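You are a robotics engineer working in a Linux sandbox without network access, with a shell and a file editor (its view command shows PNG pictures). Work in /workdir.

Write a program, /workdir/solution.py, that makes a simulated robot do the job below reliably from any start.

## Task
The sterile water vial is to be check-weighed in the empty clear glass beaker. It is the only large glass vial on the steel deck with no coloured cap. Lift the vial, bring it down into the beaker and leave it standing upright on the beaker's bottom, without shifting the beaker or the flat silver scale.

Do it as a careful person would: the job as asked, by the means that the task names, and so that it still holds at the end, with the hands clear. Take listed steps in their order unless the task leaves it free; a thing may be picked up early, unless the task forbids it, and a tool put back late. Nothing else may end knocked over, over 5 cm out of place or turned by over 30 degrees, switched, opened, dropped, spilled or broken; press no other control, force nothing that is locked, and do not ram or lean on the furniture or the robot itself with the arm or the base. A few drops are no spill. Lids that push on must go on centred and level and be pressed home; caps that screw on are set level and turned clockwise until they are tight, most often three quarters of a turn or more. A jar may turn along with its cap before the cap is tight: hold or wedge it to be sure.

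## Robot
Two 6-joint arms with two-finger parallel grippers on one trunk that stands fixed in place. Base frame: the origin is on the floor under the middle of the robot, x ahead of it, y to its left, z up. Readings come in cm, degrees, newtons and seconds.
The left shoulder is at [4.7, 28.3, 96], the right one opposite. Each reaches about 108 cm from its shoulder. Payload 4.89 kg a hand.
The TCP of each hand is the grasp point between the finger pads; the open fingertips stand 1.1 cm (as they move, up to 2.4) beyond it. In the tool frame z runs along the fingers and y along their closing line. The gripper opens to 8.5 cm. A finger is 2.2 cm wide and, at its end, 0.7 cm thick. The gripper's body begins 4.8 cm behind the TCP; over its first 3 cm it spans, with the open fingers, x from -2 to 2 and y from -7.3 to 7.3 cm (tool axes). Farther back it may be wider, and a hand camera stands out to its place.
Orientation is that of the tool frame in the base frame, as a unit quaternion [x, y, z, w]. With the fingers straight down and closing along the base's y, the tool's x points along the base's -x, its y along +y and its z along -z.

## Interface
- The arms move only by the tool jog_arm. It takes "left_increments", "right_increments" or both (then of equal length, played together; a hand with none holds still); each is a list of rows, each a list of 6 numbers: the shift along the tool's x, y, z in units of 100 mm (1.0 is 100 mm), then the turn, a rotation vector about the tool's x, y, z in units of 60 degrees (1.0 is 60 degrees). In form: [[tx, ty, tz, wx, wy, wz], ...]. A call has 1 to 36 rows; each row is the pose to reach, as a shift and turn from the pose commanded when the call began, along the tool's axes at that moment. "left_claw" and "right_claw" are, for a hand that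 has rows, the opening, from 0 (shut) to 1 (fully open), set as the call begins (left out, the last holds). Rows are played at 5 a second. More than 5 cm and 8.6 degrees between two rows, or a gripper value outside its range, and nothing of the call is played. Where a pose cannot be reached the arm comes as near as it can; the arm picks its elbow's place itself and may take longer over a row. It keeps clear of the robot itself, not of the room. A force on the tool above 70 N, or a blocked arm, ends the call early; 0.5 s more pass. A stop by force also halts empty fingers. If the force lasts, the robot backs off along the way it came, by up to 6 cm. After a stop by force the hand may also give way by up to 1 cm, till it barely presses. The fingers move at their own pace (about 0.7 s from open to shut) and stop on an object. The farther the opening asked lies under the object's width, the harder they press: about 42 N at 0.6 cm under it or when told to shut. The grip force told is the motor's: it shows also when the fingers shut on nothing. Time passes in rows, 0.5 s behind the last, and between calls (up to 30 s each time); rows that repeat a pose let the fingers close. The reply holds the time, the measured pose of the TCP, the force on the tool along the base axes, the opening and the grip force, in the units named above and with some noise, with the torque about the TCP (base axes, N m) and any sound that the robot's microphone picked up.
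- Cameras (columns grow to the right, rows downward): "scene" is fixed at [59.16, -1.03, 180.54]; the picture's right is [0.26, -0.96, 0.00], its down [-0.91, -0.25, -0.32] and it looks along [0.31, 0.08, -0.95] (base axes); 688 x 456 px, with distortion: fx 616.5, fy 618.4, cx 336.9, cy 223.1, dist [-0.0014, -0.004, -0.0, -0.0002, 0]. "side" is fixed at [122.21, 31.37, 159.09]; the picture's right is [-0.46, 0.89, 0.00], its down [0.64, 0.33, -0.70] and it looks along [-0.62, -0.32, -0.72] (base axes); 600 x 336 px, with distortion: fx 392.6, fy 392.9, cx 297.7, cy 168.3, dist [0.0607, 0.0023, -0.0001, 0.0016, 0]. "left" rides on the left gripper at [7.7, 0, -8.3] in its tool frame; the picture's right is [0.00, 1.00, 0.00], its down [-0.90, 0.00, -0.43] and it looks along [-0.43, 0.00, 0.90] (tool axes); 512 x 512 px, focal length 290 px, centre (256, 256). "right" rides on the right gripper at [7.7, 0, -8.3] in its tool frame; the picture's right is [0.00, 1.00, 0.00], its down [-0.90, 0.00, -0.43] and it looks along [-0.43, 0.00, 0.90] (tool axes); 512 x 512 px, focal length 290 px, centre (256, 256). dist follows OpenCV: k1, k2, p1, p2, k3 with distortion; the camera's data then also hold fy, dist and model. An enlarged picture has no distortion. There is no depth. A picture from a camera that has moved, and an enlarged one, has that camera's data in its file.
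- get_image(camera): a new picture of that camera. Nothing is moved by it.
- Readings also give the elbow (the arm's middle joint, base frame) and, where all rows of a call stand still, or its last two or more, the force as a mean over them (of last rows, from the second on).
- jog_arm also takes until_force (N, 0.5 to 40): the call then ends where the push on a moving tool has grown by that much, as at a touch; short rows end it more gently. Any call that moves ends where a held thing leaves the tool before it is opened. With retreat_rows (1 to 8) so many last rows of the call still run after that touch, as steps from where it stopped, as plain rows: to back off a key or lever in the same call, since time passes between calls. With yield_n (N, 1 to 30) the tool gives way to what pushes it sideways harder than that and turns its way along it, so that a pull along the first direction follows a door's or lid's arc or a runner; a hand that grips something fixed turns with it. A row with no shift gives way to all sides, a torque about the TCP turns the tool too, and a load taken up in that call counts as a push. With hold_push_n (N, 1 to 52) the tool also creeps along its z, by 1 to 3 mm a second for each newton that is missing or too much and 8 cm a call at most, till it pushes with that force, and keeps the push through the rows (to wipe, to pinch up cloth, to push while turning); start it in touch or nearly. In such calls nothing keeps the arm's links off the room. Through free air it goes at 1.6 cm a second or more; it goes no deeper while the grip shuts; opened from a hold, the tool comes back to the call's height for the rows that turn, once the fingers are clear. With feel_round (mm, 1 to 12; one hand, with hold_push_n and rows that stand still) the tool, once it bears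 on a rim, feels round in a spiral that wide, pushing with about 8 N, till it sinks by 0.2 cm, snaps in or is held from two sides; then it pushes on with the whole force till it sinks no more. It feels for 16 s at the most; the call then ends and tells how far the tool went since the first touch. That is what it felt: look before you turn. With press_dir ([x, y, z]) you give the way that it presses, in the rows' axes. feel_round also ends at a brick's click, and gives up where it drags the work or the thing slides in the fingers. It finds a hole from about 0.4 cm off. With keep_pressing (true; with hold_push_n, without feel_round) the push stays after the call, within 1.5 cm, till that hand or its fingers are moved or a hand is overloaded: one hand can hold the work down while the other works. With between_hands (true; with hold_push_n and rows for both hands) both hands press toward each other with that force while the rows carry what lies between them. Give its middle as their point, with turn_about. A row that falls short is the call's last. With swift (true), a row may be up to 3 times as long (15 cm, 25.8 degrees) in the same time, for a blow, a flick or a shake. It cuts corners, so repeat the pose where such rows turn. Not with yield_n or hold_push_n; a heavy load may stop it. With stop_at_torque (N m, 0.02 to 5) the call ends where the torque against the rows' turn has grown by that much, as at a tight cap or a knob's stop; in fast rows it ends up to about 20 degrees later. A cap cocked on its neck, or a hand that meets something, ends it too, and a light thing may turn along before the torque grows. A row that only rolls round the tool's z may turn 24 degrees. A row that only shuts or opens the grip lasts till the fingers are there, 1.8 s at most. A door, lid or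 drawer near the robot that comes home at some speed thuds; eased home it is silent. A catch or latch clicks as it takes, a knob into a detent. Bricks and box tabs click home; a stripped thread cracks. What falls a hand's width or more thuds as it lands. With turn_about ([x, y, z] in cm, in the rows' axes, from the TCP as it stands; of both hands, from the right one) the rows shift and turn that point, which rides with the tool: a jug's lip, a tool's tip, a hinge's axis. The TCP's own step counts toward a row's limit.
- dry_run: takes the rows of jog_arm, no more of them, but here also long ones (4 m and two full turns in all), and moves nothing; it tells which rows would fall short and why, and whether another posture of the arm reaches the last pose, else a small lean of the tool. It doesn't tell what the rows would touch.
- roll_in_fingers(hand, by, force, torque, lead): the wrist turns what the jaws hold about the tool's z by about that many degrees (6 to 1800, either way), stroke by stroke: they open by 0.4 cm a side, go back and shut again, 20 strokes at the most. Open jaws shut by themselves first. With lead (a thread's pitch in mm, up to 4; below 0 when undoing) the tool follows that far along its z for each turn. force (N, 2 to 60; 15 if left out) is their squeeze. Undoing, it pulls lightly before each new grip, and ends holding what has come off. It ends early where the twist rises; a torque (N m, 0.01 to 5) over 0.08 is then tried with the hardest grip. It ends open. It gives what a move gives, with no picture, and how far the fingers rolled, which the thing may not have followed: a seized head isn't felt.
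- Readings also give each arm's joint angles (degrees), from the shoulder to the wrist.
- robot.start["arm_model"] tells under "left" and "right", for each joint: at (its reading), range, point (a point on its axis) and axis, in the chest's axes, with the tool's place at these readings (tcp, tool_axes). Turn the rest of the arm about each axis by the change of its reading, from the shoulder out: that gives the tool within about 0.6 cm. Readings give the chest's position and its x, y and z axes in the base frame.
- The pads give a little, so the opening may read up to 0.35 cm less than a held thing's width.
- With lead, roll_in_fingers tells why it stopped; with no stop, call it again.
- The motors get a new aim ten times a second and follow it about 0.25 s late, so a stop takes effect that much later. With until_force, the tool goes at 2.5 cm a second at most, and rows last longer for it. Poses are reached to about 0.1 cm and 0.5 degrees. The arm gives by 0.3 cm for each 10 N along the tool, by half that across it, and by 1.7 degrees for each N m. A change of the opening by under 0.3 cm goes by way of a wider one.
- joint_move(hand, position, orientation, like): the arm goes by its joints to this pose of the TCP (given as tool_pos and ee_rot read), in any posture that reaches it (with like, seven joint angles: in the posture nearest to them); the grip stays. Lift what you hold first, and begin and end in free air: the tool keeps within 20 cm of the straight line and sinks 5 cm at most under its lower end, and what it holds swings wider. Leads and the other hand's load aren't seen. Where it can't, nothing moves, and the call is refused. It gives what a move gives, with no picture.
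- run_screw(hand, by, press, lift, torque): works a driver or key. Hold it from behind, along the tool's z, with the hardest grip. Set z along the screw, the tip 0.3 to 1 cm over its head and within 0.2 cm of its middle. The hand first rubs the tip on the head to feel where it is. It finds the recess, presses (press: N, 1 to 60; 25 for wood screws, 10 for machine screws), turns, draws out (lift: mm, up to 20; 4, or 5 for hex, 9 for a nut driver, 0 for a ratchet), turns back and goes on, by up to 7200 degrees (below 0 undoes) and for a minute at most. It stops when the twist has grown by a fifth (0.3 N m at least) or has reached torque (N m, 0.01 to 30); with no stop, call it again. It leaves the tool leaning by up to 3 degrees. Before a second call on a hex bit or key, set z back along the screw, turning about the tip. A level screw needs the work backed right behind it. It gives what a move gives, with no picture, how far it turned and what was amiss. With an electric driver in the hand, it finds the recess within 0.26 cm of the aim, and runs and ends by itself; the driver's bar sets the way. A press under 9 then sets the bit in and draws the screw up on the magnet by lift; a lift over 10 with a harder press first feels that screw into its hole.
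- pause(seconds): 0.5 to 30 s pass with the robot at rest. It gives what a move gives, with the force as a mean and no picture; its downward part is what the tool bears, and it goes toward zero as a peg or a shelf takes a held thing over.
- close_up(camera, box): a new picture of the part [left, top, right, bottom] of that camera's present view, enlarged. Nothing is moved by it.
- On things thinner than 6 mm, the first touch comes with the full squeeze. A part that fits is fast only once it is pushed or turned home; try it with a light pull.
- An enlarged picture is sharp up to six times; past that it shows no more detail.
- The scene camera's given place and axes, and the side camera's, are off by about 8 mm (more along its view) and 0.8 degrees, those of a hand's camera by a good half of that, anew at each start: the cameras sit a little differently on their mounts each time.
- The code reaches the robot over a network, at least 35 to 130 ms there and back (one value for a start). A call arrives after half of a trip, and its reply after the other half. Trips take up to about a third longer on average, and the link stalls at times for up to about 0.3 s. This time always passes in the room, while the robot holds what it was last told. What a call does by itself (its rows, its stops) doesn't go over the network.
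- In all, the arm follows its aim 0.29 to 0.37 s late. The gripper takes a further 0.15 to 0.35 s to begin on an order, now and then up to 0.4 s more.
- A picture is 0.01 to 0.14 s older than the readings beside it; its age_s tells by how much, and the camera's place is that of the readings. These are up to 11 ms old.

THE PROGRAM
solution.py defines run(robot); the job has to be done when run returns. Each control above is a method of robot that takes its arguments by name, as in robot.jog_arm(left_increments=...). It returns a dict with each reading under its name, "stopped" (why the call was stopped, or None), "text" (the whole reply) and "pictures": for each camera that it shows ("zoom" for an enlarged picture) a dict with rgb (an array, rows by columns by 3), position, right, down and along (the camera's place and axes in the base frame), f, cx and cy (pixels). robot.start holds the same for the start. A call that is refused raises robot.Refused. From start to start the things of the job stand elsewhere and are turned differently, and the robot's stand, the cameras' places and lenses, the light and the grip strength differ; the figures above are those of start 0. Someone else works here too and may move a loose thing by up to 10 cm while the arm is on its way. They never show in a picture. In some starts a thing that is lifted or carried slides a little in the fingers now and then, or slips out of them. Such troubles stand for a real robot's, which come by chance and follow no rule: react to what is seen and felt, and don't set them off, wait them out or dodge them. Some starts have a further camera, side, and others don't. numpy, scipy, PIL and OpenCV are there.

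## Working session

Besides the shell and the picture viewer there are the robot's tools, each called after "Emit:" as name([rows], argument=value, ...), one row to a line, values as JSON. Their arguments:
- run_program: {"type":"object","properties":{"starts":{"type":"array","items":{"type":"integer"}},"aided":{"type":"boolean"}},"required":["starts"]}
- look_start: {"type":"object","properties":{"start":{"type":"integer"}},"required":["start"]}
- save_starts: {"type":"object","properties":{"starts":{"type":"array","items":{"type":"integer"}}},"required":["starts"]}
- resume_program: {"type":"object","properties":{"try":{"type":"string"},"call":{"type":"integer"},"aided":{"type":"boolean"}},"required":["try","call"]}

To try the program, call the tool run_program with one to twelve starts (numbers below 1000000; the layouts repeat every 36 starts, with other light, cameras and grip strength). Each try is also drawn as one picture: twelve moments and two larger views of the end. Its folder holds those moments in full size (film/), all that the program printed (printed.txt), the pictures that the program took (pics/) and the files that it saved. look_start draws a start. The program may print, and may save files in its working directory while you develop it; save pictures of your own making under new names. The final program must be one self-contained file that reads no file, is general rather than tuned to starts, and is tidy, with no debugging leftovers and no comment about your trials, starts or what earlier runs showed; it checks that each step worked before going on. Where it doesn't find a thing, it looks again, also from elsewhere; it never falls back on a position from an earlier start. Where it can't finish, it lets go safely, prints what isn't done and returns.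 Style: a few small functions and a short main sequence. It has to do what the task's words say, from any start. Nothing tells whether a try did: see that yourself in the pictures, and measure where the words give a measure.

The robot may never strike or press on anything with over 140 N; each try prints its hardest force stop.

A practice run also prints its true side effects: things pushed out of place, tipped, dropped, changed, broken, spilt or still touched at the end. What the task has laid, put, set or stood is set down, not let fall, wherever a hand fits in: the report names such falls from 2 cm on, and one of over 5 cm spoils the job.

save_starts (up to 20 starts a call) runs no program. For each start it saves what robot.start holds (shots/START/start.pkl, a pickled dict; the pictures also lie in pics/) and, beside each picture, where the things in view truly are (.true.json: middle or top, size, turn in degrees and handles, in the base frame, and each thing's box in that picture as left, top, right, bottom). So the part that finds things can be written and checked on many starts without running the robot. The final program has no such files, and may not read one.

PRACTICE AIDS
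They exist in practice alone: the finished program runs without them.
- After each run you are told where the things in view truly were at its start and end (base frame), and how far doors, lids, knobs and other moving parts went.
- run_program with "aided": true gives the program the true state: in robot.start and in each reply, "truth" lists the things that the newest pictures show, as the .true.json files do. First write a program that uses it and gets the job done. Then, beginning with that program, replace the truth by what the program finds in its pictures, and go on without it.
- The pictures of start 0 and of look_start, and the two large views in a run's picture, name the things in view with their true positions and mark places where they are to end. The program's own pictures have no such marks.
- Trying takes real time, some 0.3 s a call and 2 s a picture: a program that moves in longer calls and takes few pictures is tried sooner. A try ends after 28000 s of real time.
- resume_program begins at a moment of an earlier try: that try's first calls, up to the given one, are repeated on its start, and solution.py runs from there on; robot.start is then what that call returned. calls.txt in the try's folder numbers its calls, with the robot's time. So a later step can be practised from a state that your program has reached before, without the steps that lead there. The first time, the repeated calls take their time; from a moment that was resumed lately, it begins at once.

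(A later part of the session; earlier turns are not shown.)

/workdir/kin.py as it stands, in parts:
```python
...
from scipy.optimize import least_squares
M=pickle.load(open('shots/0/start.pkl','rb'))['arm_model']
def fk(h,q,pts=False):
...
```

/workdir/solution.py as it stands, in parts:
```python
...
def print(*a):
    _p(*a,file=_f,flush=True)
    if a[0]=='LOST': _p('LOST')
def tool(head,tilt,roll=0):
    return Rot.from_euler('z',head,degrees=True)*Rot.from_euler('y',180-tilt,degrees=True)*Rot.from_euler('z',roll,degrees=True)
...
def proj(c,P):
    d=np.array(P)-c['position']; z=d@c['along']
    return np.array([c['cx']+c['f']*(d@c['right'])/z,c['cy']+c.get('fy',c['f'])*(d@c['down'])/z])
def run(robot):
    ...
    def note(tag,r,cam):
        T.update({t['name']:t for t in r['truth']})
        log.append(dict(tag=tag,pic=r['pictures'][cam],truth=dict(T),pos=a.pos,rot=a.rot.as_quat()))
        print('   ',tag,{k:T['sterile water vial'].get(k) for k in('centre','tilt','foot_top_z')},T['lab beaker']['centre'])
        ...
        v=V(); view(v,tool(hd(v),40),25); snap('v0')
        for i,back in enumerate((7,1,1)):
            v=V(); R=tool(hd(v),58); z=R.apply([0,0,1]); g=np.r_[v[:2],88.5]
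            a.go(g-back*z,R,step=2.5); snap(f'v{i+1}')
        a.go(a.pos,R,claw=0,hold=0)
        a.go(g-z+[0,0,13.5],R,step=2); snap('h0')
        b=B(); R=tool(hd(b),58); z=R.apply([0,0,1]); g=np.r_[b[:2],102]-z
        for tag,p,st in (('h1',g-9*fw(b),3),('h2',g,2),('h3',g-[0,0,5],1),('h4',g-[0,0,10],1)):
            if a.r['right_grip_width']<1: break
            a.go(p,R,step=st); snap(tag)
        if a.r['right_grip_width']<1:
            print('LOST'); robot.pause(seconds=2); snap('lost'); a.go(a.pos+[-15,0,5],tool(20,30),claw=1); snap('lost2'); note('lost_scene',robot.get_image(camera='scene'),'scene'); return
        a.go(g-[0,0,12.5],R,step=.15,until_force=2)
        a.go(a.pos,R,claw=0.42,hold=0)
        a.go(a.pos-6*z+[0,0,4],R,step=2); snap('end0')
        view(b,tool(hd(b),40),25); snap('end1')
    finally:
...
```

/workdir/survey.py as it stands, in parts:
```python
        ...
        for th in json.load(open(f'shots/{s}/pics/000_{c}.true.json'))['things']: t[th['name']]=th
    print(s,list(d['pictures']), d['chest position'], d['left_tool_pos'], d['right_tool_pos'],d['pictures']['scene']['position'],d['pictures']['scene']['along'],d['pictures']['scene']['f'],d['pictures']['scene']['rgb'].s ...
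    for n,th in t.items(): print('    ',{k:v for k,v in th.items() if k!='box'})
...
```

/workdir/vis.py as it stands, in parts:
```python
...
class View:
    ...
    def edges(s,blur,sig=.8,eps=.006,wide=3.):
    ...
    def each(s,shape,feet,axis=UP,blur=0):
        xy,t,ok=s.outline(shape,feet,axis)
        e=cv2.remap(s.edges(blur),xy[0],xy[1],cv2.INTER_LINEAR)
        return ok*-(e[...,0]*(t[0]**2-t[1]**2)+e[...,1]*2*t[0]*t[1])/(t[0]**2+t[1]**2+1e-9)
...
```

```bash
cd /workdir; cat > main.py <<'E'
"""Stand the uncapped sterile water vial upright in the beaker on the scale.

Both are glass, so they are found by laying their outlines over a picture's edges.
The vial is carried by its crimped head, the only part that stays above the beaker's
rim, with the fingers leaning forward for reach. Lengths in cm, angles in degrees.
"""
from collections import namedtuple

import cv2
import numpy as np
from numpy.linalg import norm
from scipy.spatial.transform import Rotation

UP = np.array([0.0, 0.0, 1.0])
DECK = np.array([90.0, -5.0, 78.0])  # middle of the region that is searched
DECK_REACH = (28, 55)
VIAL_RADIUS = 2.42
HEAD_WIDTH = 2.05
HEAD = 5.15  # from the vial's middle to where its head is gripped
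PAD = 1.0  # from the TCP to the spot of the pads that holds the head
BEAKER_FLOOR = 0.4
TILT = 58  # lean of the fingers from the vertical
SURE = 0.42  # least match of an outline that counts as seen
ATTEMPTS = 6

Shape = namedtuple("Shape", "name height points")
Found = namedtuple("Found", "score middle axis")


class Setback(Exception):
    """A step did not work."""


def require(condition, complaint):
    if not condition:
        raise Setback(complaint)


def unit(vector):
    return vector / norm(vector)


def turn(axis, angle):
    return Rotation.from_rotvec(np.multiply(axis, angle), degrees=True)


def best(found):
    return max(found, key=lambda each: each.score, default=Found(0.0, None, None))


# ---------------------------------------------------------------- seeing

def round_shape(name, height, walls, rings):
    """Sample walls (r0, z0, r1, z1, count) and rings (r, z, arc facing the eye, count)."""
    points = []
    for r0, z0, r1, z1, count in walls:
        for k in (np.arange(count) + 0.5) / count:
            r, z = r0 + k * (r1 - r0), z0 + k * (z1 - z0)
            points += [(r, z - height / 2, 0, side, (r1 - r0) / (z1 - z0)) for side in (-1, 1)]
    for r, z, arc, count in rings:
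        for k in (np.arange(count) + 0.5) / count:
            points.append((r, z - height / 2, np.radians(arc) * (k - 0.5), 0, 0))
    return Shape(name, height, np.array(points, np.float32).T)


VIAL = round_shape(
    "vial", 10.7,
    walls=[(2.42, 0.4, 2.42, 7.2, 20), (2.12, 7.8, 0.97, 8.85, 5),
           (0.85, 9.1, 0.85, 9.7, 2), (1.04, 9.8, 1.04, 10.6, 3)],
    rings=[(0.97, 10.68, 360, 20), (0.42, 10.72, 360, 10), (1.0, 9.78, 150, 5),  # head
           (2.2, 7.13, 360, 24), (2.2, 0.7, 360, 16),  # water
           (2.42, 6.42, 150, 8), (2.42, 1.56, 150, 8),  # label
           (2.1, 0.3, 140, 8), (2.38, 0.2, 140, 8)])  # foot
BEAKER = round_shape(
    "beaker", 9.5,
    walls=[(3.41, 0.6, 3.41, 8.8, 18)],
    rings=[(3.47, 9.42, 360, 48), (2.62, 0.08, 360, 30), (2.19, 0.08, 360, 30), (3.2, 0.2, 140, 10)])
RIM = round_shape("rim", 9.5, walls=[], rings=[(3.47, 9.42, 280, 48)])


class View:
    """A picture with its camera; mount is the camera's offset along its own axes."""

    def __init__(self, picture, mount=(0, 0, 0)):
        self.rgb, self.f = picture["rgb"], picture["f"]
        self.centre = np.array([picture["cx"], picture["cy"]]) - 0.5
        self.axes = np.array([picture["right"], picture["down"], picture["along"]])
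        self.eye = picture["position"] + mount @ self.axes
        if "dist" in picture:
            lens, ideal = (np.array([[self.f, 0, self.centre[0]], [0, fy, self.centre[1]], [0, 0, 1]])
                           for fy in (picture["fy"], self.f))
            self.rgb = cv2.undistort(self.rgb, lens, np.array(picture["dist"], float), None, ideal)
        self.edges = {0: edge_directions(self.rgb)}

    def pixel(self, point):
        x, y, depth = self.axes @ (point - self.eye)
        return self.centre + self.f * np.array([x, y]) / depth

    def outline(self, shape, middles, axis):
        """Pixels, tangents and visibility of the shape's points, a row for each middle."""
        r, z, angle, side, slope = shape.points
        middles = np.float32((middles - self.eye) @ self.axes.T)
        axis = np.float32(self.axes @ axis)
        eye_height = -(middles @ axis)[:, None]
        front = -middles - eye_height * axis
        eye_range = norm(front, axis=1, keepdims=True) + 1e-6
        front /= eye_range
        cos = np.where(side, (r + slope * (eye_height - z)) / eye_range, np.cos(angle))
        sin = np.where(side, side * np.sqrt(np.maximum(0, 1 - cos ** 2)), np.sin(angle))
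        middles, front, flank, axis = (np.atleast_2d(v).T[..., None]
                                       for v in (middles, front, np.cross(axis, front), axis))
        outward = cos * front + sin * flank
        points = middles + r * outward + z * axis
        tangents = np.where(side, axis + slope * outward, cos * flank - sin * front)
        rays = points[:2] / np.maximum(points[2], 1)
        pixels = np.float32(self.f * rays + self.centre[:, None, None])
        return pixels, tangents[:2] - rays * tangents[2], (abs(cos) <= 1) & (points[2] > 1)

    def match(self, shape, middles, axis, blur):
        """How well the picture's edges run along the outline, for each middle."""
        if blur not in self.edges:
            self.edges[blur] = cv2.GaussianBlur(self.edges[0], (0, 0), blur)
        scores = []
        for first in range(0, len(middles), 500):
            (x, y), (tx, ty), visible = self.outline(shape, middles[first:first + 500], axis)
            edge = cv2.remap(self.edges[blur], x, y, cv2.INTER_LINEAR)
            along = edge[..., 0] * (ty * ty - tx * tx) - edge[..., 1] * 2 * tx * ty
            scores.append((visible * along / (tx * tx + ty * ty + 1e-9)).mean(axis=1))
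        return np.concatenate(scores)

    def search(self, shape, around, reach, axes=(UP,), count=1, pixels=2.0):
        """The best separate matches on the level plane through around."""
        step = pixels * norm(around - self.eye) / self.f
        x, y = np.broadcast_to(reach, 2)
        middles = around + np.mgrid[-x:x:step, -y:y:step, 0:1].reshape(3, -1).T
        scores = np.array([self.match(shape, middles, axis, 0.45 * pixels) for axis in axes])
        found = []
        for _ in range(count):
            k, i = np.unravel_index(scores.argmax(), scores.shape)
            found.append(Found(scores[k, i], middles[i], axes[k]))
            scores[:, norm(middles - middles[i], axis=1) < 3] = -1
        return found

    def fit(self, shape, middle, axis=UP, steps=(3.0, 1.5, 0.5, 0.15)):
        """The best match near middle, in all three directions; steps are in pixels."""
        ray, distance = unit(middle - self.eye), norm(middle - self.eye)
        across = unit(np.cross(ray, self.axes[1]))
        basis = np.array([across, np.cross(ray, across), ray * distance / 5]) * distance / self.f
        grid = np.mgrid[-4:5, -4:5, -3:4].reshape(3, -1).T @ basis
        for step in steps:
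            scores = self.match(shape, middle + step * grid, axis, max(0.7, 0.45 * step))
            middle = middle + step * grid[scores.argmax()]
        return Found(scores.max(), middle, axis)

    def capped(self, shape, found):
        """Whether this is a vial with a coloured cap."""
        if shape is not VIAL:
            return False
        top = found.middle + found.axis * VIAL.height / 2
        size = max(3, int(self.f / norm(top - self.eye)))
        colour = cv2.getRectSubPix(self.rgb, (size, size), tuple(self.pixel(top))).mean(axis=(0, 1))
        return np.ptp(colour) > 0.25 * colour.max()


def edge_directions(rgb):
    """Gradient directions as doubled angles, scaled so that faint edges count like strong ones."""
    light = np.log(np.float32(rgb) + 20)
    detail = cv2.GaussianBlur(light, (0, 0), 0.8) - cv2.GaussianBlur(light, (0, 0), 4)
    gx, gy = cv2.Scharr(detail, -1, 1, 0) / 32, cv2.Scharr(detail, -1, 0, 1) / 32
    xx, yy, xy = (gx * gx).mean(axis=2), (gy * gy).mean(axis=2), (gx * gy).mean(axis=2)
    strength = (xx + yy + cv2.GaussianBlur(xx + yy, (0, 0), 3)) / 2 + 0.006 ** 2
    return np.dstack([xx - yy, 2 * xy]) / strength[..., None]


# ---------------------------------------------------------------- moving

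class Hand:
    """The right hand with its camera."""

    def __init__(self, robot):
        self.robot = robot
        self.read(robot.start)
        self.rest = self.position, self.rotation
        self.shoulder = np.add(robot.start["chest position"], robot.start["arm_model"]["right"]["point"][0])
        self.mount = np.zeros(3)
        self.taken_from = None

    def read(self, reply):
        self.position = np.array(reply["right_tool_pos"])
        self.rotation = Rotation.from_quat(reply["right_ee_rot"])
        self.width = reply["right_grip_width"]
        self.holding = abs(self.width - HEAD_WIDTH) < 0.5
        return reply

    def move(self, position, rotation=None, step=4.0, **options):
        """Go straight to a pose, step cm a row; returns why the move was stopped, or None."""
        back = self.rotation.inv()
        shift = back.apply(position - self.position)
        twist = np.zeros(3) if rotation is None else (back * rotation).as_rotvec(degrees=True)
        count = int(np.clip(np.ceil(max(norm(shift) / step, norm(twist) / 8)), 1, 35))
        rows = np.outer(np.r_[1:count + 1, count] / count, np.r_[shift / 10, twist / 60])
        return self.read(self.robot.jog_arm(right_increments=rows.tolist(), **options))["stopped"]

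    def reach(self, position, rotation=None, step=2.5, within=0.12):
        """Move, and correct until the pose is truly reached."""
        rotation = self.rotation if rotation is None else rotation
        for _ in range(3):
            stopped = self.move(position, rotation, step)
            require(not stopped, stopped)
            if norm(position - self.position) < within:
                return
        require(norm(position - self.position) < within + 0.3, "the arm cannot reach that far")

    def grip(self, opening):
        self.move(self.position, right_claw=opening / 8.5)

    def load(self):
        """Mean upward force on the tool."""
        return self.read(self.robot.pause(seconds=1))["right_mean force"][2]

    def facing(self, point, tilt=TILT, swing=0, roll=0):
        """Fingers leaning from the shoulder toward a point, the camera underneath."""
        x, y, _ = point - self.shoulder
        heading = np.degrees(np.arctan2(y, x)) + swing
        return Rotation.from_euler("ZYZ", [heading, 180 - tilt, roll], degrees=True)

    def view(self):
        return View(self.robot.get_image(camera="right")["pictures"]["right"], self.mount)

    def look_at(self, point, tilt=35, swing=0, roll=0):
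        """A view of a point from above all that stands on the deck."""
        rotation = self.facing(point, tilt, swing, roll)
        position = point - rotation.apply([3, 0, 16])
        wrist = position - rotation.apply([0, 0, 24]) - self.shoulder
        position -= unit(wrist * [1, 1, 0]) * max(0, norm(wrist) - 89)
        position[2] = max(position[2], DECK[2] + 20)
        stopped = self.move(position, rotation, right_claw=1)
        require(not stopped, stopped)
        return self.view()


# ---------------------------------------------------------------- finding

def spot(robot, camera, shape, height, axes):
    """Find a shape with a fixed camera, checking the likely places in close-ups."""
    view = View(robot.get_image(camera=camera)["pictures"][camera])
    rows, columns = view.rgb.shape[:2]
    for guess in view.search(shape, DECK + height * UP, DECK_REACH, axes, count=10, pixels=1.5):
        x, y = np.clip(view.pixel(guess.middle), 60, [columns - 60, rows - 60]).astype(int).tolist()
        close = View(robot.close_up(camera=camera, box=[x - 60, y - 60, x + 60, y + 60])["pictures"]["zoom"])
        found = best(close.fit(shape, guess.middle, axis) for axis in nearby(guess.axis))
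        if found.score > SURE + 0.05 and not close.capped(shape, found):
            yield found._replace(middle=guess.middle)


def nearby(axis):
    """The axes to try for something that stands, or lies roughly along axis."""
    return [UP] if axis[2] > 0.5 else [turn(UP, angle).apply(axis) for angle in range(-8, 9, 2)]


def find_near(view, shape, around, reach=11, axes=(UP,)):
    """The best match in a hand view, also a scale's height higher or lower."""
    guesses = [guess for lift in (-1.5, 0, 1.5)
               for guess in view.search(shape, around + lift * UP, reach, axes, count=4, pixels=3)]
    found = [view.fit(shape, guess.middle, axis) for guess in guesses for axis in nearby(guess.axis)]
    return best(each for each in found if not view.capped(shape, each))


def find(hand, shape, postures):
    """Find a shape with the fixed cameras and confirm it from close by, or else scan the deck."""
    cameras = [camera for camera in ("scene", "side") if camera in hand.robot.start["pictures"]]
    for camera in cameras:
        for height, axes in postures:
            for guess in spot(hand.robot, camera, shape, height, axes):
                found = find_near(hand.look_at(guess.middle), shape, guess.middle, axes=[guess.axis])
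                if found.score > SURE:
                    return found
                hand.move(*hand.rest)
    for height, axes in postures:
        for aside in (15, -3, -21, -39):
            place = DECK + [0, aside, height]
            found = find_near(hand.look_at(place + 10 * UP, tilt=20), shape, place, 20, axes)
            if found.score > SURE + 0.05:
                return found
    raise Setback(f"the {shape.name} was not found")


def find_beaker(hand):
    return find(hand, BEAKER, [(BEAKER.height / 2 + 1.5, [UP])])


def find_vial(hand):
    lying = [turn(UP, angle).apply([1, 0, 0]) for angle in range(0, 360, 10)]
    return find(hand, VIAL, [(VIAL.height / 2, [UP]), (VIAL_RADIUS, lying)])


def calibrate(hand, beaker):
    """Find the hand camera's offset on its mount: with it, all views of the beaker agree."""
    terms, places = [], []
    for tilt, swing, roll in ((25, 20, -60), (55, 0, 0), (25, -20, 60)):
        view = hand.look_at(beaker.middle, tilt, swing, roll)
        seen = find_near(view, BEAKER, beaker.middle, reach=3)
        require(seen.score > SURE, "the beaker is no longer where it was")
        terms.append(np.c_[np.eye(3), -view.axes.T])
        places.append(seen.middle)
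    terms, places = np.vstack(terms), np.concatenate(places)
    solution = np.linalg.lstsq(terms, places, rcond=None)[0]
    require(abs(terms @ solution - places).max() < 0.4, "the views of the beaker disagree")
    hand.mount = hand.mount + solution[3:]
    return beaker._replace(middle=solution[:3])


def held_vial(hand):
    """Where the vial hangs in the fingers, and how it leans."""
    require(hand.holding, "the vial is not in the fingers")
    view = hand.view()
    head = hand.position + hand.rotation.apply([0, 0, PAD])
    hinge = hand.rotation.apply([0, 1, 0])
    axes = [turn(hinge, lean).apply(UP) for lean in range(-24, 25, 2)]
    vial = best(view.fit(VIAL, head - (HEAD + sunk) * axis, axis, steps=(4.0, 1.5, 0.5))
                for axis in axes for sunk in (-0.8, 0, 0.8))
    require(vial.score > SURE, "the vial cannot be made out in the fingers")
    return vial


def stands_in(vial, beaker):
    return vial.axis[2] > 0.5 and norm((vial.middle - beaker.middle)[:2]) < 2


# ---------------------------------------------------------------- steps

def pick_up(hand, vial):
    """Close in on the standing vial, looking again at each stage, and grip its head."""
    rotation = hand.facing(vial.middle)
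    fingers = rotation.apply([0, 0, 1])
    hand.grip(5.5)
    for gap in (7, 0):
        hand.reach(vial.middle + HEAD * UP - (PAD + gap) * fingers, rotation, within=0.4)
        vial = hand.view().fit(VIAL, vial.middle)
        require(vial.score > SURE, "the vial is no longer where it was")
    hand.reach(vial.middle + HEAD * UP - PAD * fingers, rotation)
    hand.taken_from = vial.middle
    hand.grip(0)
    require(hand.holding, "the fingers missed the vial's head")


def centre_at(hand, place):
    """Bring the held vial's middle to a place, upright, however it has slid in the fingers."""
    for _ in range(5):
        vial = held_vial(hand)
        lean = np.cross(vial.axis, UP)
        upright = norm(lean) < np.radians(3)
        if upright and norm(vial.middle - place) < 0.25:
            return
        fix = Rotation.from_rotvec(np.zeros(3) if upright else lean)
        hand.reach(place + fix.apply(hand.position - vial.middle), fix * hand.rotation)
    raise Setback("the vial does not hang steadily")


def carry_over(hand, beaker):
    """Lift the vial, see the beaker once more from beside it, and centre the vial over its rim."""
    over = (BEAKER.height / 2 + 2 + VIAL.height / 2) * UP
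    hand.reach(np.r_[hand.position[:2], (beaker.middle + over)[2] + HEAD + 0.5], step=2, within=0.5)
    for _ in range(3):
        rotation = hand.facing(beaker.middle)
        hover = beaker.middle + over + HEAD * UP - rotation.apply([0, 0, PAD])
        left = rotation.apply([0, 1, 0])
        hand.reach(hover - 10 * left - 11 * np.cross(left, UP), rotation, within=0.5)
        before, beaker = beaker, find_near(hand.view(), BEAKER, beaker.middle)
        require(beaker.score > SURE, "the beaker is no longer where it was")
        if norm(beaker.middle - before.middle) < 0.6:
            beaker = beaker._replace(middle=(beaker.middle + before.middle) / 2)
            hand.reach(hand.position + beaker.middle + over - held_vial(hand).middle)
            centre_at(hand, beaker.middle + over)
            if hand.view().search(RIM, beaker.middle, 0.5, pixels=1)[0].score > 0.2:
                return beaker
    raise Setback("the beaker's rim is not under the vial")


def set_down(hand, place):
    """Lower the vial until what is under place bears it, let go and draw the fingers off."""
    hanging = hand.load()
    rotation = hand.rotation
    goal = hand.position + place - held_vial(hand).middle
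    for _ in range(4):
        if hand.position[2] < goal[2] + 1.5 or not hand.move(goal + UP, rotation, step=0.5, until_force=2.5):
            hand.move(goal - 1.2 * UP, rotation, step=0.12, until_force=2)
        borne = hand.load() - hanging > 1
        require(hand.holding, "the vial slipped out on the way down")
        if borne:
            break
    require(borne and hand.position[2] < goal[2] + 1.8, "the vial did not come down on its foot")
    hand.grip(HEAD_WIDTH + 1.3)
    hand.reach(hand.position + 4 * UP - rotation.apply([0, 0, 6]), step=2, within=1)


def stand_up(hand, vial):
    """Lift a fallen vial loosely by its head, so that it swings upright, and stand it down."""
    ahead = vial.axis * np.sign(vial.axis @ (vial.middle - hand.shoulder))
    rotation = hand.facing(hand.shoulder + ahead, tilt=18)
    grasp = vial.middle + HEAD * vial.axis - rotation.apply([0, 0, PAD + 0.3])
    place = vial.middle + (VIAL.height / 2 - VIAL_RADIUS) * UP
    hand.grip(5.5)
    hand.reach(grasp + 14 * UP, rotation, step=4, within=2)
    seen = hand.view().fit(VIAL, vial.middle, vial.axis)
    require(seen.score > SURE, "the fallen vial has rolled on")
    hand.reach(grasp + seen.middle - vial.middle, rotation)
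    hand.taken_from = place
    hand.grip(HEAD_WIDTH - 0.15)
    hand.reach(place + (HEAD + 4) * UP, step=1, within=1)
    hand.reach(hand.position, hand.facing(place, tilt=40), within=1)
    hand.grip(0)
    centre_at(hand, place + 2 * UP)
    set_down(hand, place)


def check_result(hand, beaker, place):
    vial = hand.view().fit(VIAL, place)
    require(vial.score > SURE and stands_in(vial, beaker), "the vial is not seen standing in the beaker")


def withdraw(hand):
    """Put back what is still held, and take the hand clear of the deck."""
    height = max(hand.position[2], DECK[2] + 26)
    hand.move(np.r_[hand.position[:2], height], step=2)
    if hand.holding:
        rotation = hand.facing(hand.taken_from)
        goal = hand.taken_from + HEAD * UP - rotation.apply([0, 0, PAD])
        hand.move(np.r_[goal[:2], height], rotation, step=2.5)
        hand.move(goal + 2 * UP, step=1, until_force=6)
        hand.move(goal - UP, step=0.15, until_force=3)
        hand.grip(HEAD_WIDTH + 1.3)
        hand.move(np.r_[goal[:2], height], step=2)
    hand.move(*hand.rest)


def do_job(hand):
    beaker = find_beaker(hand)
    if not hand.mount.any():
        beaker = calibrate(hand, beaker)
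    hand.move(*hand.rest)
    vial = find_vial(hand)
    if stands_in(vial, beaker):
        return
    if vial.axis[2] < 0.5:
        stand_up(hand, vial)
        vial = find_near(hand.look_at(hand.taken_from), VIAL, hand.taken_from)
        require(vial.score > SURE, "the fallen vial did not stay upright")
    pick_up(hand, vial)
    beaker = carry_over(hand, beaker)
    place = beaker.middle + (BEAKER_FLOOR + (VIAL.height - BEAKER.height) / 2) * UP
    set_down(hand, place)
    check_result(hand, beaker, place)


def run(robot):
    hand = Hand(robot)
    for _ in range(ATTEMPTS):
        try:
            do_job(hand)
            print("The vial stands upright in the beaker.")
            return
        except (Setback, robot.Refused) as setback:
            print(f"Setback: {setback}")
        finally:
            withdraw(hand)
    print("Not done: the vial does not stand in the beaker.")
E
cat > trace_tail.py <<'E'


# ======== development tracing
import pickle as _pk, time as _time
_tf=open('trace.txt','w'); _log=[]
np.set_printoptions(precision=2,suppress=True,linewidth=200)
def _t(*a): print(*a,file=_tf,flush=True)
def _fmt(x):
    if isinstance(x,Found): return 'F(%.2f %s %s)'%(x.score,x.middle,'' if x.axis is UP else x.axis)
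    if isinstance(x,Shape): return x.name
    if isinstance(x,Rotation): return 'R%s'%x.as_euler('ZYZ',degrees=True).round()
    if isinstance(x,(list,tuple)): return '['+' '.join(map(_fmt,x[:3]))+']'
    if isinstance(x,(np.ndarray,str,int,float)) or x is None: return str(x)
    return '.'
def _wrap(o,n):
    f=o[n] if isinstance(o,dict) else getattr(o,n)
    def g(*a,**k):
        t0=_time.process_time(); r=f(*a,**k)
        _t(n,*[_fmt(x) for x in a[1:3]],{q:w for q,w in k.items() if q!='axes'} or '','->',_fmt(r),*((a[0].position,a[0].width) if n=='move' else ()),*((a[0].mount,) if n=='calibrate' else ()),'%.1fs'%(_time.process_time()-t0) if _time.process_time()-t0>.5 else '')
        return r
    o.__setitem__(n,g) if isinstance(o,dict) else setattr(o,n,g)
for _n in('find_near','calibrate','held_vial','find','pick_up','carry_over','set_down','stand_up'): _wrap(globals(),_n)
for _n in('move','load'): _wrap(Hand,_n)
import sys as _sys, warnings as _w; _w.simplefilter('ignore')
def _wrapv(n,callers):
    f=getattr(View,n)
    def g(*a,**k):
        r=f(*a,**k); c=_sys._getframe(1).f_code.co_name
        if c in callers: _t('  ',c,n,*[_fmt(x) for x in a[1:3]],'->',_fmt(r) if n!='capped' else r)
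        return r
    setattr(View,n,g)
_wrapv('fit',('pick_up','check_result','stand_up')); _wrapv('search',('carry_over',)); _wrapv('capped',('spot',))
class _R:
    def __init__(s,r): s.r=r; s.start=r.start; s.Refused=r.Refused
    def __getattr__(s,n):
        def g(**k):
            o=getattr(s.r,n)(**k); T={t['name']:t for t in o.get('truth',[])}
            for c,p in o['pictures'].items():
                p=dict(p); p['rgb']=cv2.imencode('.png',p['rgb'])[1]; _log.append(dict(cam=c,pic=p,truth=T))
                if c!='zoom': _t('PIC',len(_log)-1,c,*[(T[x]['centre'],T[x].get('tilt')) for x in('sterile water vial','lab beaker') if x in T])
            for l in o['text'].split('\n'):
                if n=='jog_arm' and l and not l.startswith(('left_','right_','chest','time','right joints allow','stopped')): _t('   NOTE',l)
            return o
        return g
_run=run
def run(robot):
    robot=_R(robot)
    try:
        if '_before' in globals(): _before(robot)
        _run(robot)
    finally: _pk.dump(_log[:70],open('log2.pkl','wb'))
E
cat main.py trace_tail.py > solution.py; wc -l main.py
```

```text
467 main.py
```

Emit:
run_program(starts=[18,45,52], aided=true)

```text
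start 18: the program ran to its end; ended at 166 s after 111 calls; force stops 0; side effects: none; picture: runs/005_start18/film.png
truly, at the start (base frame, cm): sterile water vial middle [74.5, -1.2, 83.3], turned 56.0 degrees; lab beaker middle [85.8, 15.2, 84.5], turned -90.0 degrees
truly, at the end (base frame, cm): sterile water vial middle [85.7, 15.1, 85.5], turned 61.0 degrees; lab beaker middle [85.8, 15.2, 84.5], turned -90.0 degrees
truly, parts that move: bench scale tare button slides from 0 (shut) to 2 (open) mm: -0 at the start, -0 to -0 on the way, -0 at the end; left mixer button slides from 0 (shut) to 4 (open) mm: -0 at the start, -0 to -0 on the way, -0 at the end; right mixer button slides from 0 (shut) to 4 (open) mm: -0 at the start, -0 to -0 on the way, -0 at the end; cell power switch turns from -22 (shut) to 22 (open) degrees: 22 at the start, 22 to 22 on the way, 22 at the end; plunger of the small tray syringe slides from 0 (shut) to 59 (open) mm: -0 at the start, -0 to -0 on the way, -0 at the end; carousel index button slides from 0 (shut) to 4 (open) mm: -0 at the start, -0 to -0 on the way, -0 at the end; ultraviolet start button slides from 0 (shut) to 4 (open) mm: -0 at the start, -0 to -0 on the way, -0 at the end; label print button slides from 0 (shut) to 4 (open) mm: -0 at the start, -0 to -0 on the way, -0 at the end
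Setback: stopped in row 8 (right hand): the held thing left the tool; the commanded pose is now the measured one
Setback: the beaker's rim is not under the vial
The vial stands upright in the beaker.

start 45: the program ran to its end; ended at 66 s after 40 calls; force stops 0; side effects: none; picture: runs/005_start45/film.png
truly, at the start (base frame, cm): sterile water vial middle [84.0, -23.5, 83.3], turned -163.0 degrees; lab beaker middle [95.8, 15.2, 84.5], turned -90.0 degrees
truly, at the end (base frame, cm): sterile water vial middle [95.7, 15.0, 85.5], turned -141.0 degrees; lab beaker middle [95.8, 15.2, 84.5], turned -90.0 degrees
truly, parts that move: bench scale tare button slides from 0 (shut) to 2 (open) mm: -0 at the start, -0 to -0 on the way, -0 at the end; left mixer button slides from 0 (shut) to 4 (open) mm: -0 at the start, -0 to -0 on the way, -0 at the end; right mixer button slides from 0 (shut) to 4 (open) mm: -0 at the start, -0 to -0 on the way, -0 at the end; cell power switch turns from -22 (shut) to 22 (open) degrees: 22 at the start, 22 to 22 on the way, 22 at the end; carousel index button slides from 0 (shut) to 4 (open) mm: -0 at the start, -0 to -0 on the way, -0 at the end; ultraviolet start button slides from 0 (shut) to 4 (open) mm: -0 at the start, -0 to -0 on the way, -0 at the end; label print button slides from 0 (shut) to 4 (open) mm: -0 at the start, -0 to -0 on the way, -0 at the end; right cell drawer slides from 0 (shut) to 360 (open) mm: 0 at the start, 0 to 0 on the way, 0 at the end
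The vial stands upright in the beaker.

start 52: the program ran to its end; ended at 64 s after 43 calls; force stops 0; side effects: none; picture: runs/005_start52/film.png
truly, at the start (base frame, cm): sterile water vial middle [99.2, -34.8, 83.3], turned -174.0 degrees; lab beaker middle [90.8, 10.2, 84.5], turned -90.0 degrees
truly, at the end (base frame, cm): sterile water vial middle [90.7, 9.9, 85.5], turned -146.0 degrees; lab beaker middle [90.8, 10.2, 84.5], turned -90.0 degrees
truly, parts that move: bench scale tare button slides from 0 (shut) to 2 (open) mm: -0 at the start, -0 to -0 on the way, -0 at the end; left mixer button slides from 0 (shut) to 4 (open) mm: -0 at the start, -0 to -0 on the way, -0 at the end; right mixer button slides from 0 (shut) to 4 (open) mm: -0 at the start, -0 to -0 on the way, -0 at the end; cell power switch turns from -22 (shut) to 22 (open) degrees: 22 at the start, 22 to 22 on the way, 22 at the end; carousel index button slides from 0 (shut) to 4 (open) mm: -0 at the start, -0 to -0 on the way, -0 at the end; label print button slides from 0 (shut) to 4 (open) mm: -0 at the start, -0 to -0 on the way, -0 at the end; ultraviolet start button slides from 0 (shut) to 4 (open) mm: -0 at the start, -0 to -0 on the way, -0 at the end; mix time dial turns from -60 (shut) to 60 (open) degrees: -60 at the start, -60 to -60 on the way, -60 at the end
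The vial stands upright in the beaker.
```

```bash
cd /workdir; grep -v '^move' runs/005_start18/trace.txt | sed -n '1,28p;48,85p' | cut -c1-150; tail -14 runs/005_start52/trace.txt | cut -c1-170
```

```text
PIC 0 scene ([74.5, -1.2, 83.3], 0) ([85.8, 15.2, 84.5], 0)
   spot capped beaker F(0.74 [86.41 15.82 87.14] ) -> False
PIC 2 right ([74.5, -1.2, 83.3], 0) ([85.8, 15.2, 84.5], 0)
find_near beaker [86.81 16.74 84.25]  -> F(0.91 [85.08 14.45 85.08] ) 
find beaker [[6.25 [[0. 0. 1.]]]]  -> F(0.91 [85.08 14.45 85.08] ) 1.3s
PIC 3 right ([74.5, -1.2, 83.3], 0) ([85.8, 15.2, 84.5], 0)
find_near beaker [85.08 14.45 85.08] {'reach': 3} -> F(0.87 [85.82 14.25 85.4 ] ) 
PIC 4 right ([74.5, -1.2, 83.3], 0) ([85.8, 15.2, 84.5], 0)
find_near beaker [85.08 14.45 85.08] {'reach': 3} -> F(0.81 [84.92 14.28 84.9 ] ) 
PIC 5 right ([74.5, -1.2, 83.3], 0) ([85.8, 15.2, 84.5], 0)
find_near beaker [85.08 14.45 85.08] {'reach': 3} -> F(0.87 [85.09 15.19 85.21] ) 
calibrate F(0.91 [85.08 14.45 85.08] )  -> F(0.91 [85.75 14.95 84.66] ) [0.06 0.04 1.  ] 0.7s
PIC 6 scene ([74.5, -1.2, 83.3], 0) ([85.8, 15.2, 84.5], 0)
   spot capped vial F(0.59 [75.28 -0.11 86.23] ) -> False
PIC 8 right ([74.5, -1.2, 83.3], 0) ([85.8, 15.2, 84.5], 0)
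find_near vial [75.34 -0.09 83.35]  -> F(0.67 [74.37 -1.26 83.65] ) 
find vial [[5.35 [[0. 0. 1.]]] [2.42 [[1. 0. 0.] [0.98 0.17 0.  ] [0.94 0.34 0.  ]]]]  -> F(0.67 [74.37 -1.26 83.65] ) 1.4s
PIC 9 right ([74.5, -1.2, 83.3], 0) ([85.8, 15.2, 84.5], 0)
   pick_up fit vial [74.37 -1.26 83.65] -> F(0.73 [74.32 -1.26 83.46] )
PIC 10 right ([74.5, -1.2, 83.3], 0) ([85.8, 15.2, 84.5], 0)
   pick_up fit vial [74.32 -1.26 83.46] -> F(0.66 [74.35 -1.18 83.46] )
pick_up F(0.67 [74.37 -1.26 83.65] )  -> None 
PIC 11 scene ([74.1, -1.2, 83.3], 0) ([85.8, 15.2, 84.5], 0)
   spot capped beaker F(0.74 [86.41 15.82 87.14] ) -> False
PIC 13 right ([74.1, -1.2, 83.3], 0) ([85.8, 15.2, 84.5], 0)
find_near beaker [86.81 16.74 84.25]  -> F(0.90 [85.7  14.97 84.73] ) 
find beaker [[6.25 [[0. 0. 1.]]]]  -> F(0.90 [85.7  14.97 84.73] ) 1.3s
PIC 14 scene ([74.1, -1.2, 83.3], 0) ([85.8, 15.2, 84.5], 0)
PIC 24 right ([81.4, -0.6, 97.4], 11) ([85.8, 15.2, 84.5], 0)
find_near beaker [85.75 14.97 84.71]  -> F(0.89 [85.8  14.98 84.7 ] ) 
PIC 25 right ([81.4, -0.5, 97.4], 11) ([85.8, 15.2, 84.5], 0)
held_vial  -> F(0.62 [81.58 -0.38 97.4 ] [0.17 0.12 0.98]) 1.0s
PIC 26 right ([85.7, 14.8, 96.8], 11) ([85.8, 15.2, 84.5], 0)
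held_vial  -> F(0.67 [85.58 14.86 96.81] [0.17 0.12 0.98]) 0.9s
PIC 27 right ([85.8, 14.9, 96.7], 1) ([85.8, 15.2, 84.5], 0)
held_vial  -> F(0.66 [85.75 14.94 96.76] [0. 0. 1.]) 1.0s
PIC 28 right ([85.8, 14.9, 96.7], 1) ([85.8, 15.2, 84.5], 0)
   carry_over search rim [85.78 14.97 84.7 ] -> [F(0.06 [85.61 15.14 84.7 ] )]
PIC 29 right ([81.5, -0.4, 97.7], 11) ([85.8, 15.2, 84.5], 0)
find_near beaker [85.78 14.97 84.7 ]  -> F(0.90 [85.85 15.11 84.58] ) 
PIC 30 right ([81.5, -0.4, 97.7], 11) ([85.8, 15.2, 84.5], 0)
held_vial  -> F(0.62 [81.47 -0.3  97.76] [0.17 0.12 0.98]) 1.0s
PIC 31 right ([85.9, 15.0, 96.8], 11) ([85.8, 15.2, 84.5], 0)
held_vial  -> F(0.70 [85.77 15.05 96.85] [0.17 0.12 0.98]) 1.0s
PIC 32 right ([85.9, 15.0, 96.7], 1) ([85.8, 15.2, 84.5], 0)
held_vial  -> F(0.69 [85.79 15.08 96.77] [0. 0. 1.]) 0.9s
PIC 33 right ([85.9, 15.0, 96.7], 1) ([85.8, 15.2, 84.5], 0)
   carry_over search rim [85.81 15.04 84.64] -> [F(0.06 [85.76 15.32 84.64] )]
PIC 34 scene ([70.5, -3.1, 83.3], 0) ([85.8, 15.2, 84.5], 0)
   spot capped beaker F(0.74 [86.41 15.82 87.14] ) -> False
PIC 36 right ([70.5, -3.1, 83.3], 0) ([85.8, 15.2, 84.5], 0)
find_near beaker [86.81 16.74 84.25]  -> F(0.90 [85.74 15.02 84.6 ] ) 
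find beaker [[6.25 [[0. 0. 1.]]]]  -> F(0.90 [85.74 15.02 84.6 ] ) 1.2s
PIC 37 scene ([70.5, -3.1, 83.3], 0) ([85.8, 15.2, 84.5], 0)
   spot capped vial F(0.76 [71.41 -1.85 86.19] ) -> False
PIC 39 right ([70.5, -3.1, 83.3], 0) ([85.8, 15.2, 84.5], 0)
find_near vial [71.13 -1.73 83.35]  -> F(0.66 [70.34 -3.1  83.64] ) 
find vial [[5.35 [[0. 0. 1.]]] [2.42 [[1. 0. 0.] [0.98 0.17 0.  ] [0.94 0.34 0.  ]]]]  -> F(0.66 [70.34 -3.1  83.64] ) 1.2s
PIC 40 right ([70.5, -3.1, 83.3], 0) ([85.8, 15.2, 84.5], 0)
   pick_up fit vial [70.34 -3.1  83.64] -> F(0.68 [70.34 -3.08 83.46] )
PIC 41 right ([70.5, -3.1, 83.3], 0) ([85.8, 15.2, 84.5], 0)
   pick_up fit vial [70.34 -3.08 83.46] -> F(0.64 [70.37 -3.03 83.42] )
pick_up F(0.66 [70.34 -3.1  83.64] )  -> None 
PIC 42 right ([82.8, 0.7, 96.5], 1) ([85.8, 15.2, 84.5], 0)
find_near beaker [85.74 15.02 84.6 ]  -> F(0.94 [85.76 14.89 84.82] ) 
PIC 43 right ([82.9, 0.7, 96.5], 1) ([85.8, 15.2, 84.5], 0)
carry_over F(0.91 [90.77  9.86 84.6 ] )  -> F(0.79 [90.8   9.8  84.62] ) 2.3s
load  -> -1.8 
PIC 18 right ([90.8, 9.8, 96.6], 0) ([90.8, 10.2, 84.5], 0)
held_vial  -> F(0.75 [90.74  9.76 96.71] [0. 0. 1.]) 0.9s
move [90.25  9.48 92.31] R[ 32. 122.   0.] {'step': 0.5, 'until_force': 2.5} -> None [90.15  9.59 92.23] 2.03 
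move [90.25  9.48 90.11] R[ 32. 122.   0.] {'step': 0.12, 'until_force': 2} -> stopped in row 11 (right hand): the force on the tool changed by as much as was asked; the 
load  -> -0.1 
move [90.1   9.51 91.37] {'right_claw': 0.39411764705882346} -> None [90.1   9.51 91.37] 3.44 
move [85.8   6.82 98.57] R[ 32. 122.  -0.]  -> None [85.91  6.81 98.43] 3.44 
set_down [90.8   9.8  85.62]  -> None 0.9s
PIC 19 right ([90.7, 9.9, 85.5], 0) ([90.8, 10.2, 84.5], 0)
   check_result fit vial [90.8   9.8  85.62] -> F(0.61 [90.57  9.74 85.67] )
move [ 85.91   6.81 104.  ] {'step': 2} -> None [ 85.83   6.82 104.02] 3.44 
move [ 51.1  -31.46 111.73] R[ -0. 180.   0.]  -> None [ 51.13 -31.38 111.72] 3.44 
```

```bash
cd /workdir; python3 - <<'E'
s=open('main.py').read()
a=s.index('def carry_over'); b=s.index('def set_down')
s=s[:a]+'''def carry_over(hand, beaker):
    """Lift the vial, see the beaker once more from beside it, and centre the vial over its rim."""
    over = (BEAKER.height / 2 + 2 + VIAL.height / 2) * UP
    hand.reach(np.r_[hand.position[:2], (beaker.middle + over)[2] + HEAD], step=2, within=0.5)
    for _ in range(3):
        rotation = hand.facing(beaker.middle)
        left = rotation.apply([0, 1, 0])
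        beside = beaker.middle + over - 10 * left - 11 * np.cross(left, UP)
        hand.reach(grip_place(beside, rotation), rotation, within=0.5)
        before, beaker = beaker, find_near(hand.view(), BEAKER, beaker.middle)
        require(beaker.score > SURE, "the beaker is no longer where it was")
        if norm(beaker.middle - before.middle) < 0.6:
            beaker = beaker._replace(middle=(beaker.middle + before.middle) / 2)
            hand.reach(hand.position + beaker.middle + over - held_vial(hand).middle)
            if hand.view().search(RIM, beaker.middle, 0.5, pixels=1)[0].score > 0.2:
                centre_at(hand, beaker.middle + over)
                return beaker
    raise Setback("the beaker's rim is not under the vial")


'''+s[b:]
s=s.replace('''def pick_up(hand, vial):''','''def grip_place(middle, rotation):
    """Where the TCP is when it holds the head of a vial that stands with this middle."""
    return middle + HEAD * UP - rotation.apply([0, 0, PAD])


def pick_up(hand, vial):''')
s=s.replace('''    fingers = rotation.apply([0, 0, 1])
''','').replace("vial.middle + HEAD * UP - (PAD + gap) * fingers","grip_place(vial.middle, rotation) - rotation.apply([0, 0, gap])").replace("vial.middle + HEAD * UP - PAD * fingers","grip_place(vial.middle, rotation)")
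a=s.index('def withdraw'); b=s.index('def do_job')
s=s[:a]+'''def put_back(hand):
    """Stand the held vial where it was taken from; by feel alone if it cannot be seen."""
    rotation = hand.facing(hand.taken_from)
    goal = grip_place(hand.taken_from, rotation)
    hand.move(np.r_[goal[:2], hand.position[2]], rotation, step=2.5)
    try:
        centre_at(hand, hand.taken_from + 3 * UP)
        set_down(hand, hand.taken_from)
    except Setback:
        if hand.holding:
            hand.move(goal - 2 * UP, step=0.3, until_force=4)
            hand.grip(HEAD_WIDTH + 1.3)


def withdraw(hand):
    """Take the hand clear of the deck, with nothing left in it."""
    hand.rise()
    if hand.holding:
        put_back(hand)
        hand.rise()
    hand.move(*hand.rest)


'''+s[b:]
s=s.replace('''    def grip(self, opening):''','''    def rise(self):
        self.move(np.r_[self.position[:2], max(self.position[2], DECK[2] + 26)], step=2)

    def grip(self, opening):''')
open('main.py','w').write(s)
E
cat > tip_tail.py <<'E'

def _before(robot):
    T={t['name']:t for t in robot.start['truth']}; v=np.array(T['sterile water vial']['centre'])
    ang=_ANG[min(_ANG,key=lambda k:norm(np.subtract(k,v[:2])))]
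    d=turn(UP,ang).apply([1,0,0]); h=Hand(robot); R=h.facing(v,15); tip=v+[0,0,4.3]-R.apply([0,0,2.4])
    h.move(tip-3.5*d+10*UP,R,right_claw=0); h.move(tip-3.5*d,R,step=2); h.move(tip+3.6*d-.8*UP,R,step=.4); h.move(h.position+15*UP); h.move(*h.rest,right_claw=1)
    robot.start={**robot.start,**{k:x for k,x in robot.pause(seconds=3).items() if k!='pictures'}}
    _t('======== TIPPED',ang)
_ANG={(90,-22.5):90,(89.1,-22.8):0,(92.9,-18.6):200}
E
cat main.py trace_tail.py tip_tail.py > solution.py
```

```text
(no output)
```

Emit:
run_program(starts=[14,19,12], aided=true)

```text
start 14: the program ran to its end; ended at 76 s after 45 calls; force stops 0; side effects: none; picture: runs/006_start14/film.png
truly, at the start (base frame, cm): sterile water vial middle [90.0, -22.5, 83.3], turned -44.0 degrees; lab beaker middle [90.8, 10.2, 84.5], turned -90.0 degrees
truly, at the end (base frame, cm): sterile water vial middle [90.7, 10.1, 85.5], turned -24.0 degrees; lab beaker middle [90.8, 10.2, 84.5], turned -90.0 degrees
truly, parts that move: carousel index button slides from 0 (shut) to 4 (open) mm: -0 at the start, -0 to -0 on the way, -0 at the end; right mixer button slides from 0 (shut) to 4 (open) mm: -0 at the start, -0 to -0 on the way, -0 at the end; ultraviolet start button slides from 0 (shut) to 4 (open) mm: -0 at the start, -0 to -0 on the way, -0 at the end; left mixer button slides from 0 (shut) to 4 (open) mm: -0 at the start, -0 to -0 on the way, -0 at the end; label print button slides from 0 (shut) to 4 (open) mm: -0 at the start, -0 to -0 on the way, -0 at the end; mix time dial turns from -60 (shut) to 60 (open) degrees: -60 at the start, -60 to -60 on the way, -60 at the end; cell power switch turns from -22 (shut) to 22 (open)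 degrees: 22 at the start, 22 to 22 on the way, 22 at the end; spray bottle trigger turns from 0 (shut) to 20 (open) degrees: -0 at the start, -0 to -0 on the way, -0 at the end
The vial stands upright in the beaker.

start 19: the program ran to its end; ended at 83 s after 46 calls; force stops 0; side effects: none; picture: runs/006_start19/film.png
truly, at the start (base frame, cm): sterile water vial middle [89.1, -22.8, 83.3], turned -156.0 degrees; lab beaker middle [90.8, 10.2, 84.5], turned -90.0 degrees
truly, at the end (base frame, cm): sterile water vial middle [90.9, 9.8, 85.5], turned -137.0 degrees; lab beaker middle [90.8, 10.2, 84.5], turned -90.0 degrees
truly, parts that move: right mixer button slides from 0 (shut) to 4 (open) mm: -0 at the start, -0 to -0 on the way, -0 at the end; left mixer button slides from 0 (shut) to 4 (open) mm: -0 at the start, -0 to -0 on the way, -0 at the end; carousel index button slides from 0 (shut) to 4 (open) mm: -0 at the start, -0 to -0 on the way, -0 at the end; ultraviolet start button slides from 0 (shut) to 4 (open) mm: -0 at the start, -0 to -0 on the way, -0 at the end; label print button slides from 0 (shut) to 4 (open) mm: -0 at the start, -0 to -0 on the way, -0 at the end; cell power switch turns from -22 (shut) to 22 (open) degrees: 22 at the start, 22 to 22 on the way, 22 at the end; mix time dial turns from -60 (shut) to 60 (open) degrees: -60 at the start, -60 to -60 on the way, -60 at the end; bench scale tare button slides from 0 (shut) to 2 (open) mm: -0 at the start, -0 to -0 on the way, -0 at the end
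The vial stands upright in the beaker.

start 12: the program ran to its end; ended at 80 s after 45 calls; force stops 0; side effects: none; picture: runs/006_start12/film.png
truly, at the start (base frame, cm): sterile water vial middle [92.9, -18.6, 83.3], turned 64.0 degrees; lab beaker middle [90.8, 15.2, 84.5], turned -90.0 degrees; bench scale tare button middle [80.4, 9.5, 79.9], slid to -0.0 (shut 0.0, open 0.2); sharps bin middle [90.8, 49.9, 99.0], turned -90.0 degrees; bench scale middle [89.0, 15.0, 78.9], turned -90.0 degrees
truly, at the end (base frame, cm): sterile water vial middle [91.0, 15.0, 85.5], turned 78.0 degrees; lab beaker middle [90.9, 15.1, 84.5], turned -90.0 degrees; bench scale tare button middle [80.4, 9.5, 79.9], slid to -0.0 (shut 0.0, open 0.2); sharps bin middle [90.8, 49.9, 99.0], turned -90.0 degrees; bench scale middle [89.0, 15.0, 78.9], turned -90.0 degrees
truly, parts that move: bench scale tare button slides from 0 (shut) to 2 (open) mm: -0 at the start, -0 to -0 on the way, -0 at the end; right mixer button slides from 0 (shut) to 4 (open) mm: -0 at the start, -0 to -0 on the way, -0 at the end; left mixer button slides from 0 (shut) to 4 (open) mm: -0 at the start, -0 to -0 on the way, -0 at the end; carousel index button slides from 0 (shut) to 4 (open) mm: -0 at the start, -0 to -0 on the way, -0 at the end; ultraviolet start button slides from 0 (shut) to 4 (open) mm: -0 at the start, -0 to -0 on the way, -0 at the end; cell power switch turns from -22 (shut) to 22 (open) degrees: 22 at the start, 22 to 22 on the way, 22 at the end; label print button slides from 0 (shut) to 4 (open) mm: -0 at the start, -0 to -0 on the way, -0 at the end; mix time dial turns from -60 (shut) to 60 (open) degrees: -60 at the start, -60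 to -60 on the way, -60 at the end
The vial stands upright in the beaker.
```

```bash
cd /workdir; for s in 14 19 12; do grep -A1 TIPPED runs/006_start$s/trace.txt | cut -c1-100; done; echo; grep -A22 '^pick_up' runs/006_start12/trace.txt | tail -18| cut -c1-130; grep -E 'calibrate|until' runs/006_start12/trace.txt | cut -c1-140
```

```text
======== TIPPED 90
PIC 0 scene ([89.5, -16.6, 83.3], 0) ([90.8, 10.2, 84.5], 0)
======== TIPPED 0
PIC 0 scene ([94.8, -22.5, 83.3], 0) ([90.8, 10.2, 84.5], 0)
======== TIPPED 200
PIC 0 scene ([86.9, -20.6, 83.3], 0) ([90.8, 15.2, 84.5], 0)

PIC 12 right ([87.2, 0.6, 96.4], 0) ([90.8, 15.2, 84.5], 0)
held_vial  -> F(0.74 [87.12  0.31 96.46] [-0.03 -0.02  1.  ]) 0.7s
move [ 89.93  14.49 102.31] R[ 33. 122.  -0.]  -> None [ 89.95  14.45 102.39] 2.02 
PIC 13 right ([90.7, 15.0, 96.7], 0) ([90.8, 15.2, 84.5], 0)
   carry_over search rim [90.69 14.76 84.63] -> [F(0.58 [91.01 14.87 84.63] )]
PIC 14 right ([90.7, 15.0, 96.7], 0) ([90.8, 15.2, 84.5], 0)
held_vial  -> F(0.78 [90.62 14.71 96.77] [-0.03 -0.02  1.  ]) 0.8s
carry_over F(0.88 [90.67 14.8  84.63] )  -> F(0.83 [90.69 14.76 84.63] ) 1.9s
load  -> -1.61 
PIC 15 right ([90.8, 15.0, 96.7], 0) ([90.8, 15.2, 84.5], 0)
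held_vial  -> F(0.79 [90.63 14.69 96.78] [-0.03 -0.02  1.  ]) 0.8s
move [90.03 14.5  92.27] R[ 33. 122.  -0.] {'step': 0.5, 'until_force': 2.5} -> None [90.12 14.52 92.27] 2.02 
move [90.03 14.5  90.07] R[ 33. 122.  -0.] {'step': 0.12, 'until_force': 2} -> stopped in row 12 (right hand): the force on the to
load  -> 0.17 
move [90.16 14.48 91.22] {'right_claw': 0.39411764705882346} -> None [90.16 14.48 91.22] 3.36 
move [85.92 11.67 98.4 ] R[ 33. 122.  -0.]  -> None [85.83 11.73 98.41] 3.36 
set_down [90.69 14.76 85.63]  -> None 0.8s
PIC 16 right ([91.0, 15.0, 85.5], 0) ([90.9, 15.1, 84.5], 0)
calibrate F(0.88 [90.77 15.38 84.57] )  -> F(0.88 [90.67 14.8  84.63] ) [-0.39 -0.15 -0.39] 0.6s
move [90.03 14.5  92.27] R[ 33. 122.  -0.] {'step': 0.5, 'until_force': 2.5} -> None [90.12 14.52 92.27] 2.02 
move [90.03 14.5  90.07] R[ 33. 122.  -0.] {'step': 0.12, 'until_force': 2} -> stopped in row 12 (right hand): the force on the tool changed
```

```bash
cd /workdir; cat > tip_tail.py <<'E'

def _before(robot):
    T={t['name']:t for t in robot.start['truth']}; v=np.array(T['sterile water vial']['centre'])
    ang,x,y=_ANG[min(_ANG,key=lambda k:norm(np.subtract(k,v[:2])))]
    h=Hand(robot); R=h.facing(v,68); g=grip_place(v,R)
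    h.move(g-R.apply([0,0,8])+8*UP,R); h.reach(g,R); h.grip(0); h.move(g+6*UP)
    R=Rotation.from_euler('ZYZ',[ang,188,0],degrees=True)
    h.move(np.array([x,y,92.]),R,step=2); h.move(np.array([x,y,81.]),R,step=.4,until_force=2.5); h.grip(6)
    h.move(h.position+15*UP); h.move(*h.rest,right_claw=1)
    robot.start={**robot.start,**{k:x for k,x in robot.pause(seconds=3).items() if k!='pictures'}}
    _t('======== TIPPED',ang)
_ANG={(90,-22.5):(90,90,-17),(89.1,-22.8):(0,90,-22),(92.9,-18.6):(-150,84,-20)}
E
cat main.py trace_tail.py tip_tail.py > solution.py
```

```text
(no output)
```

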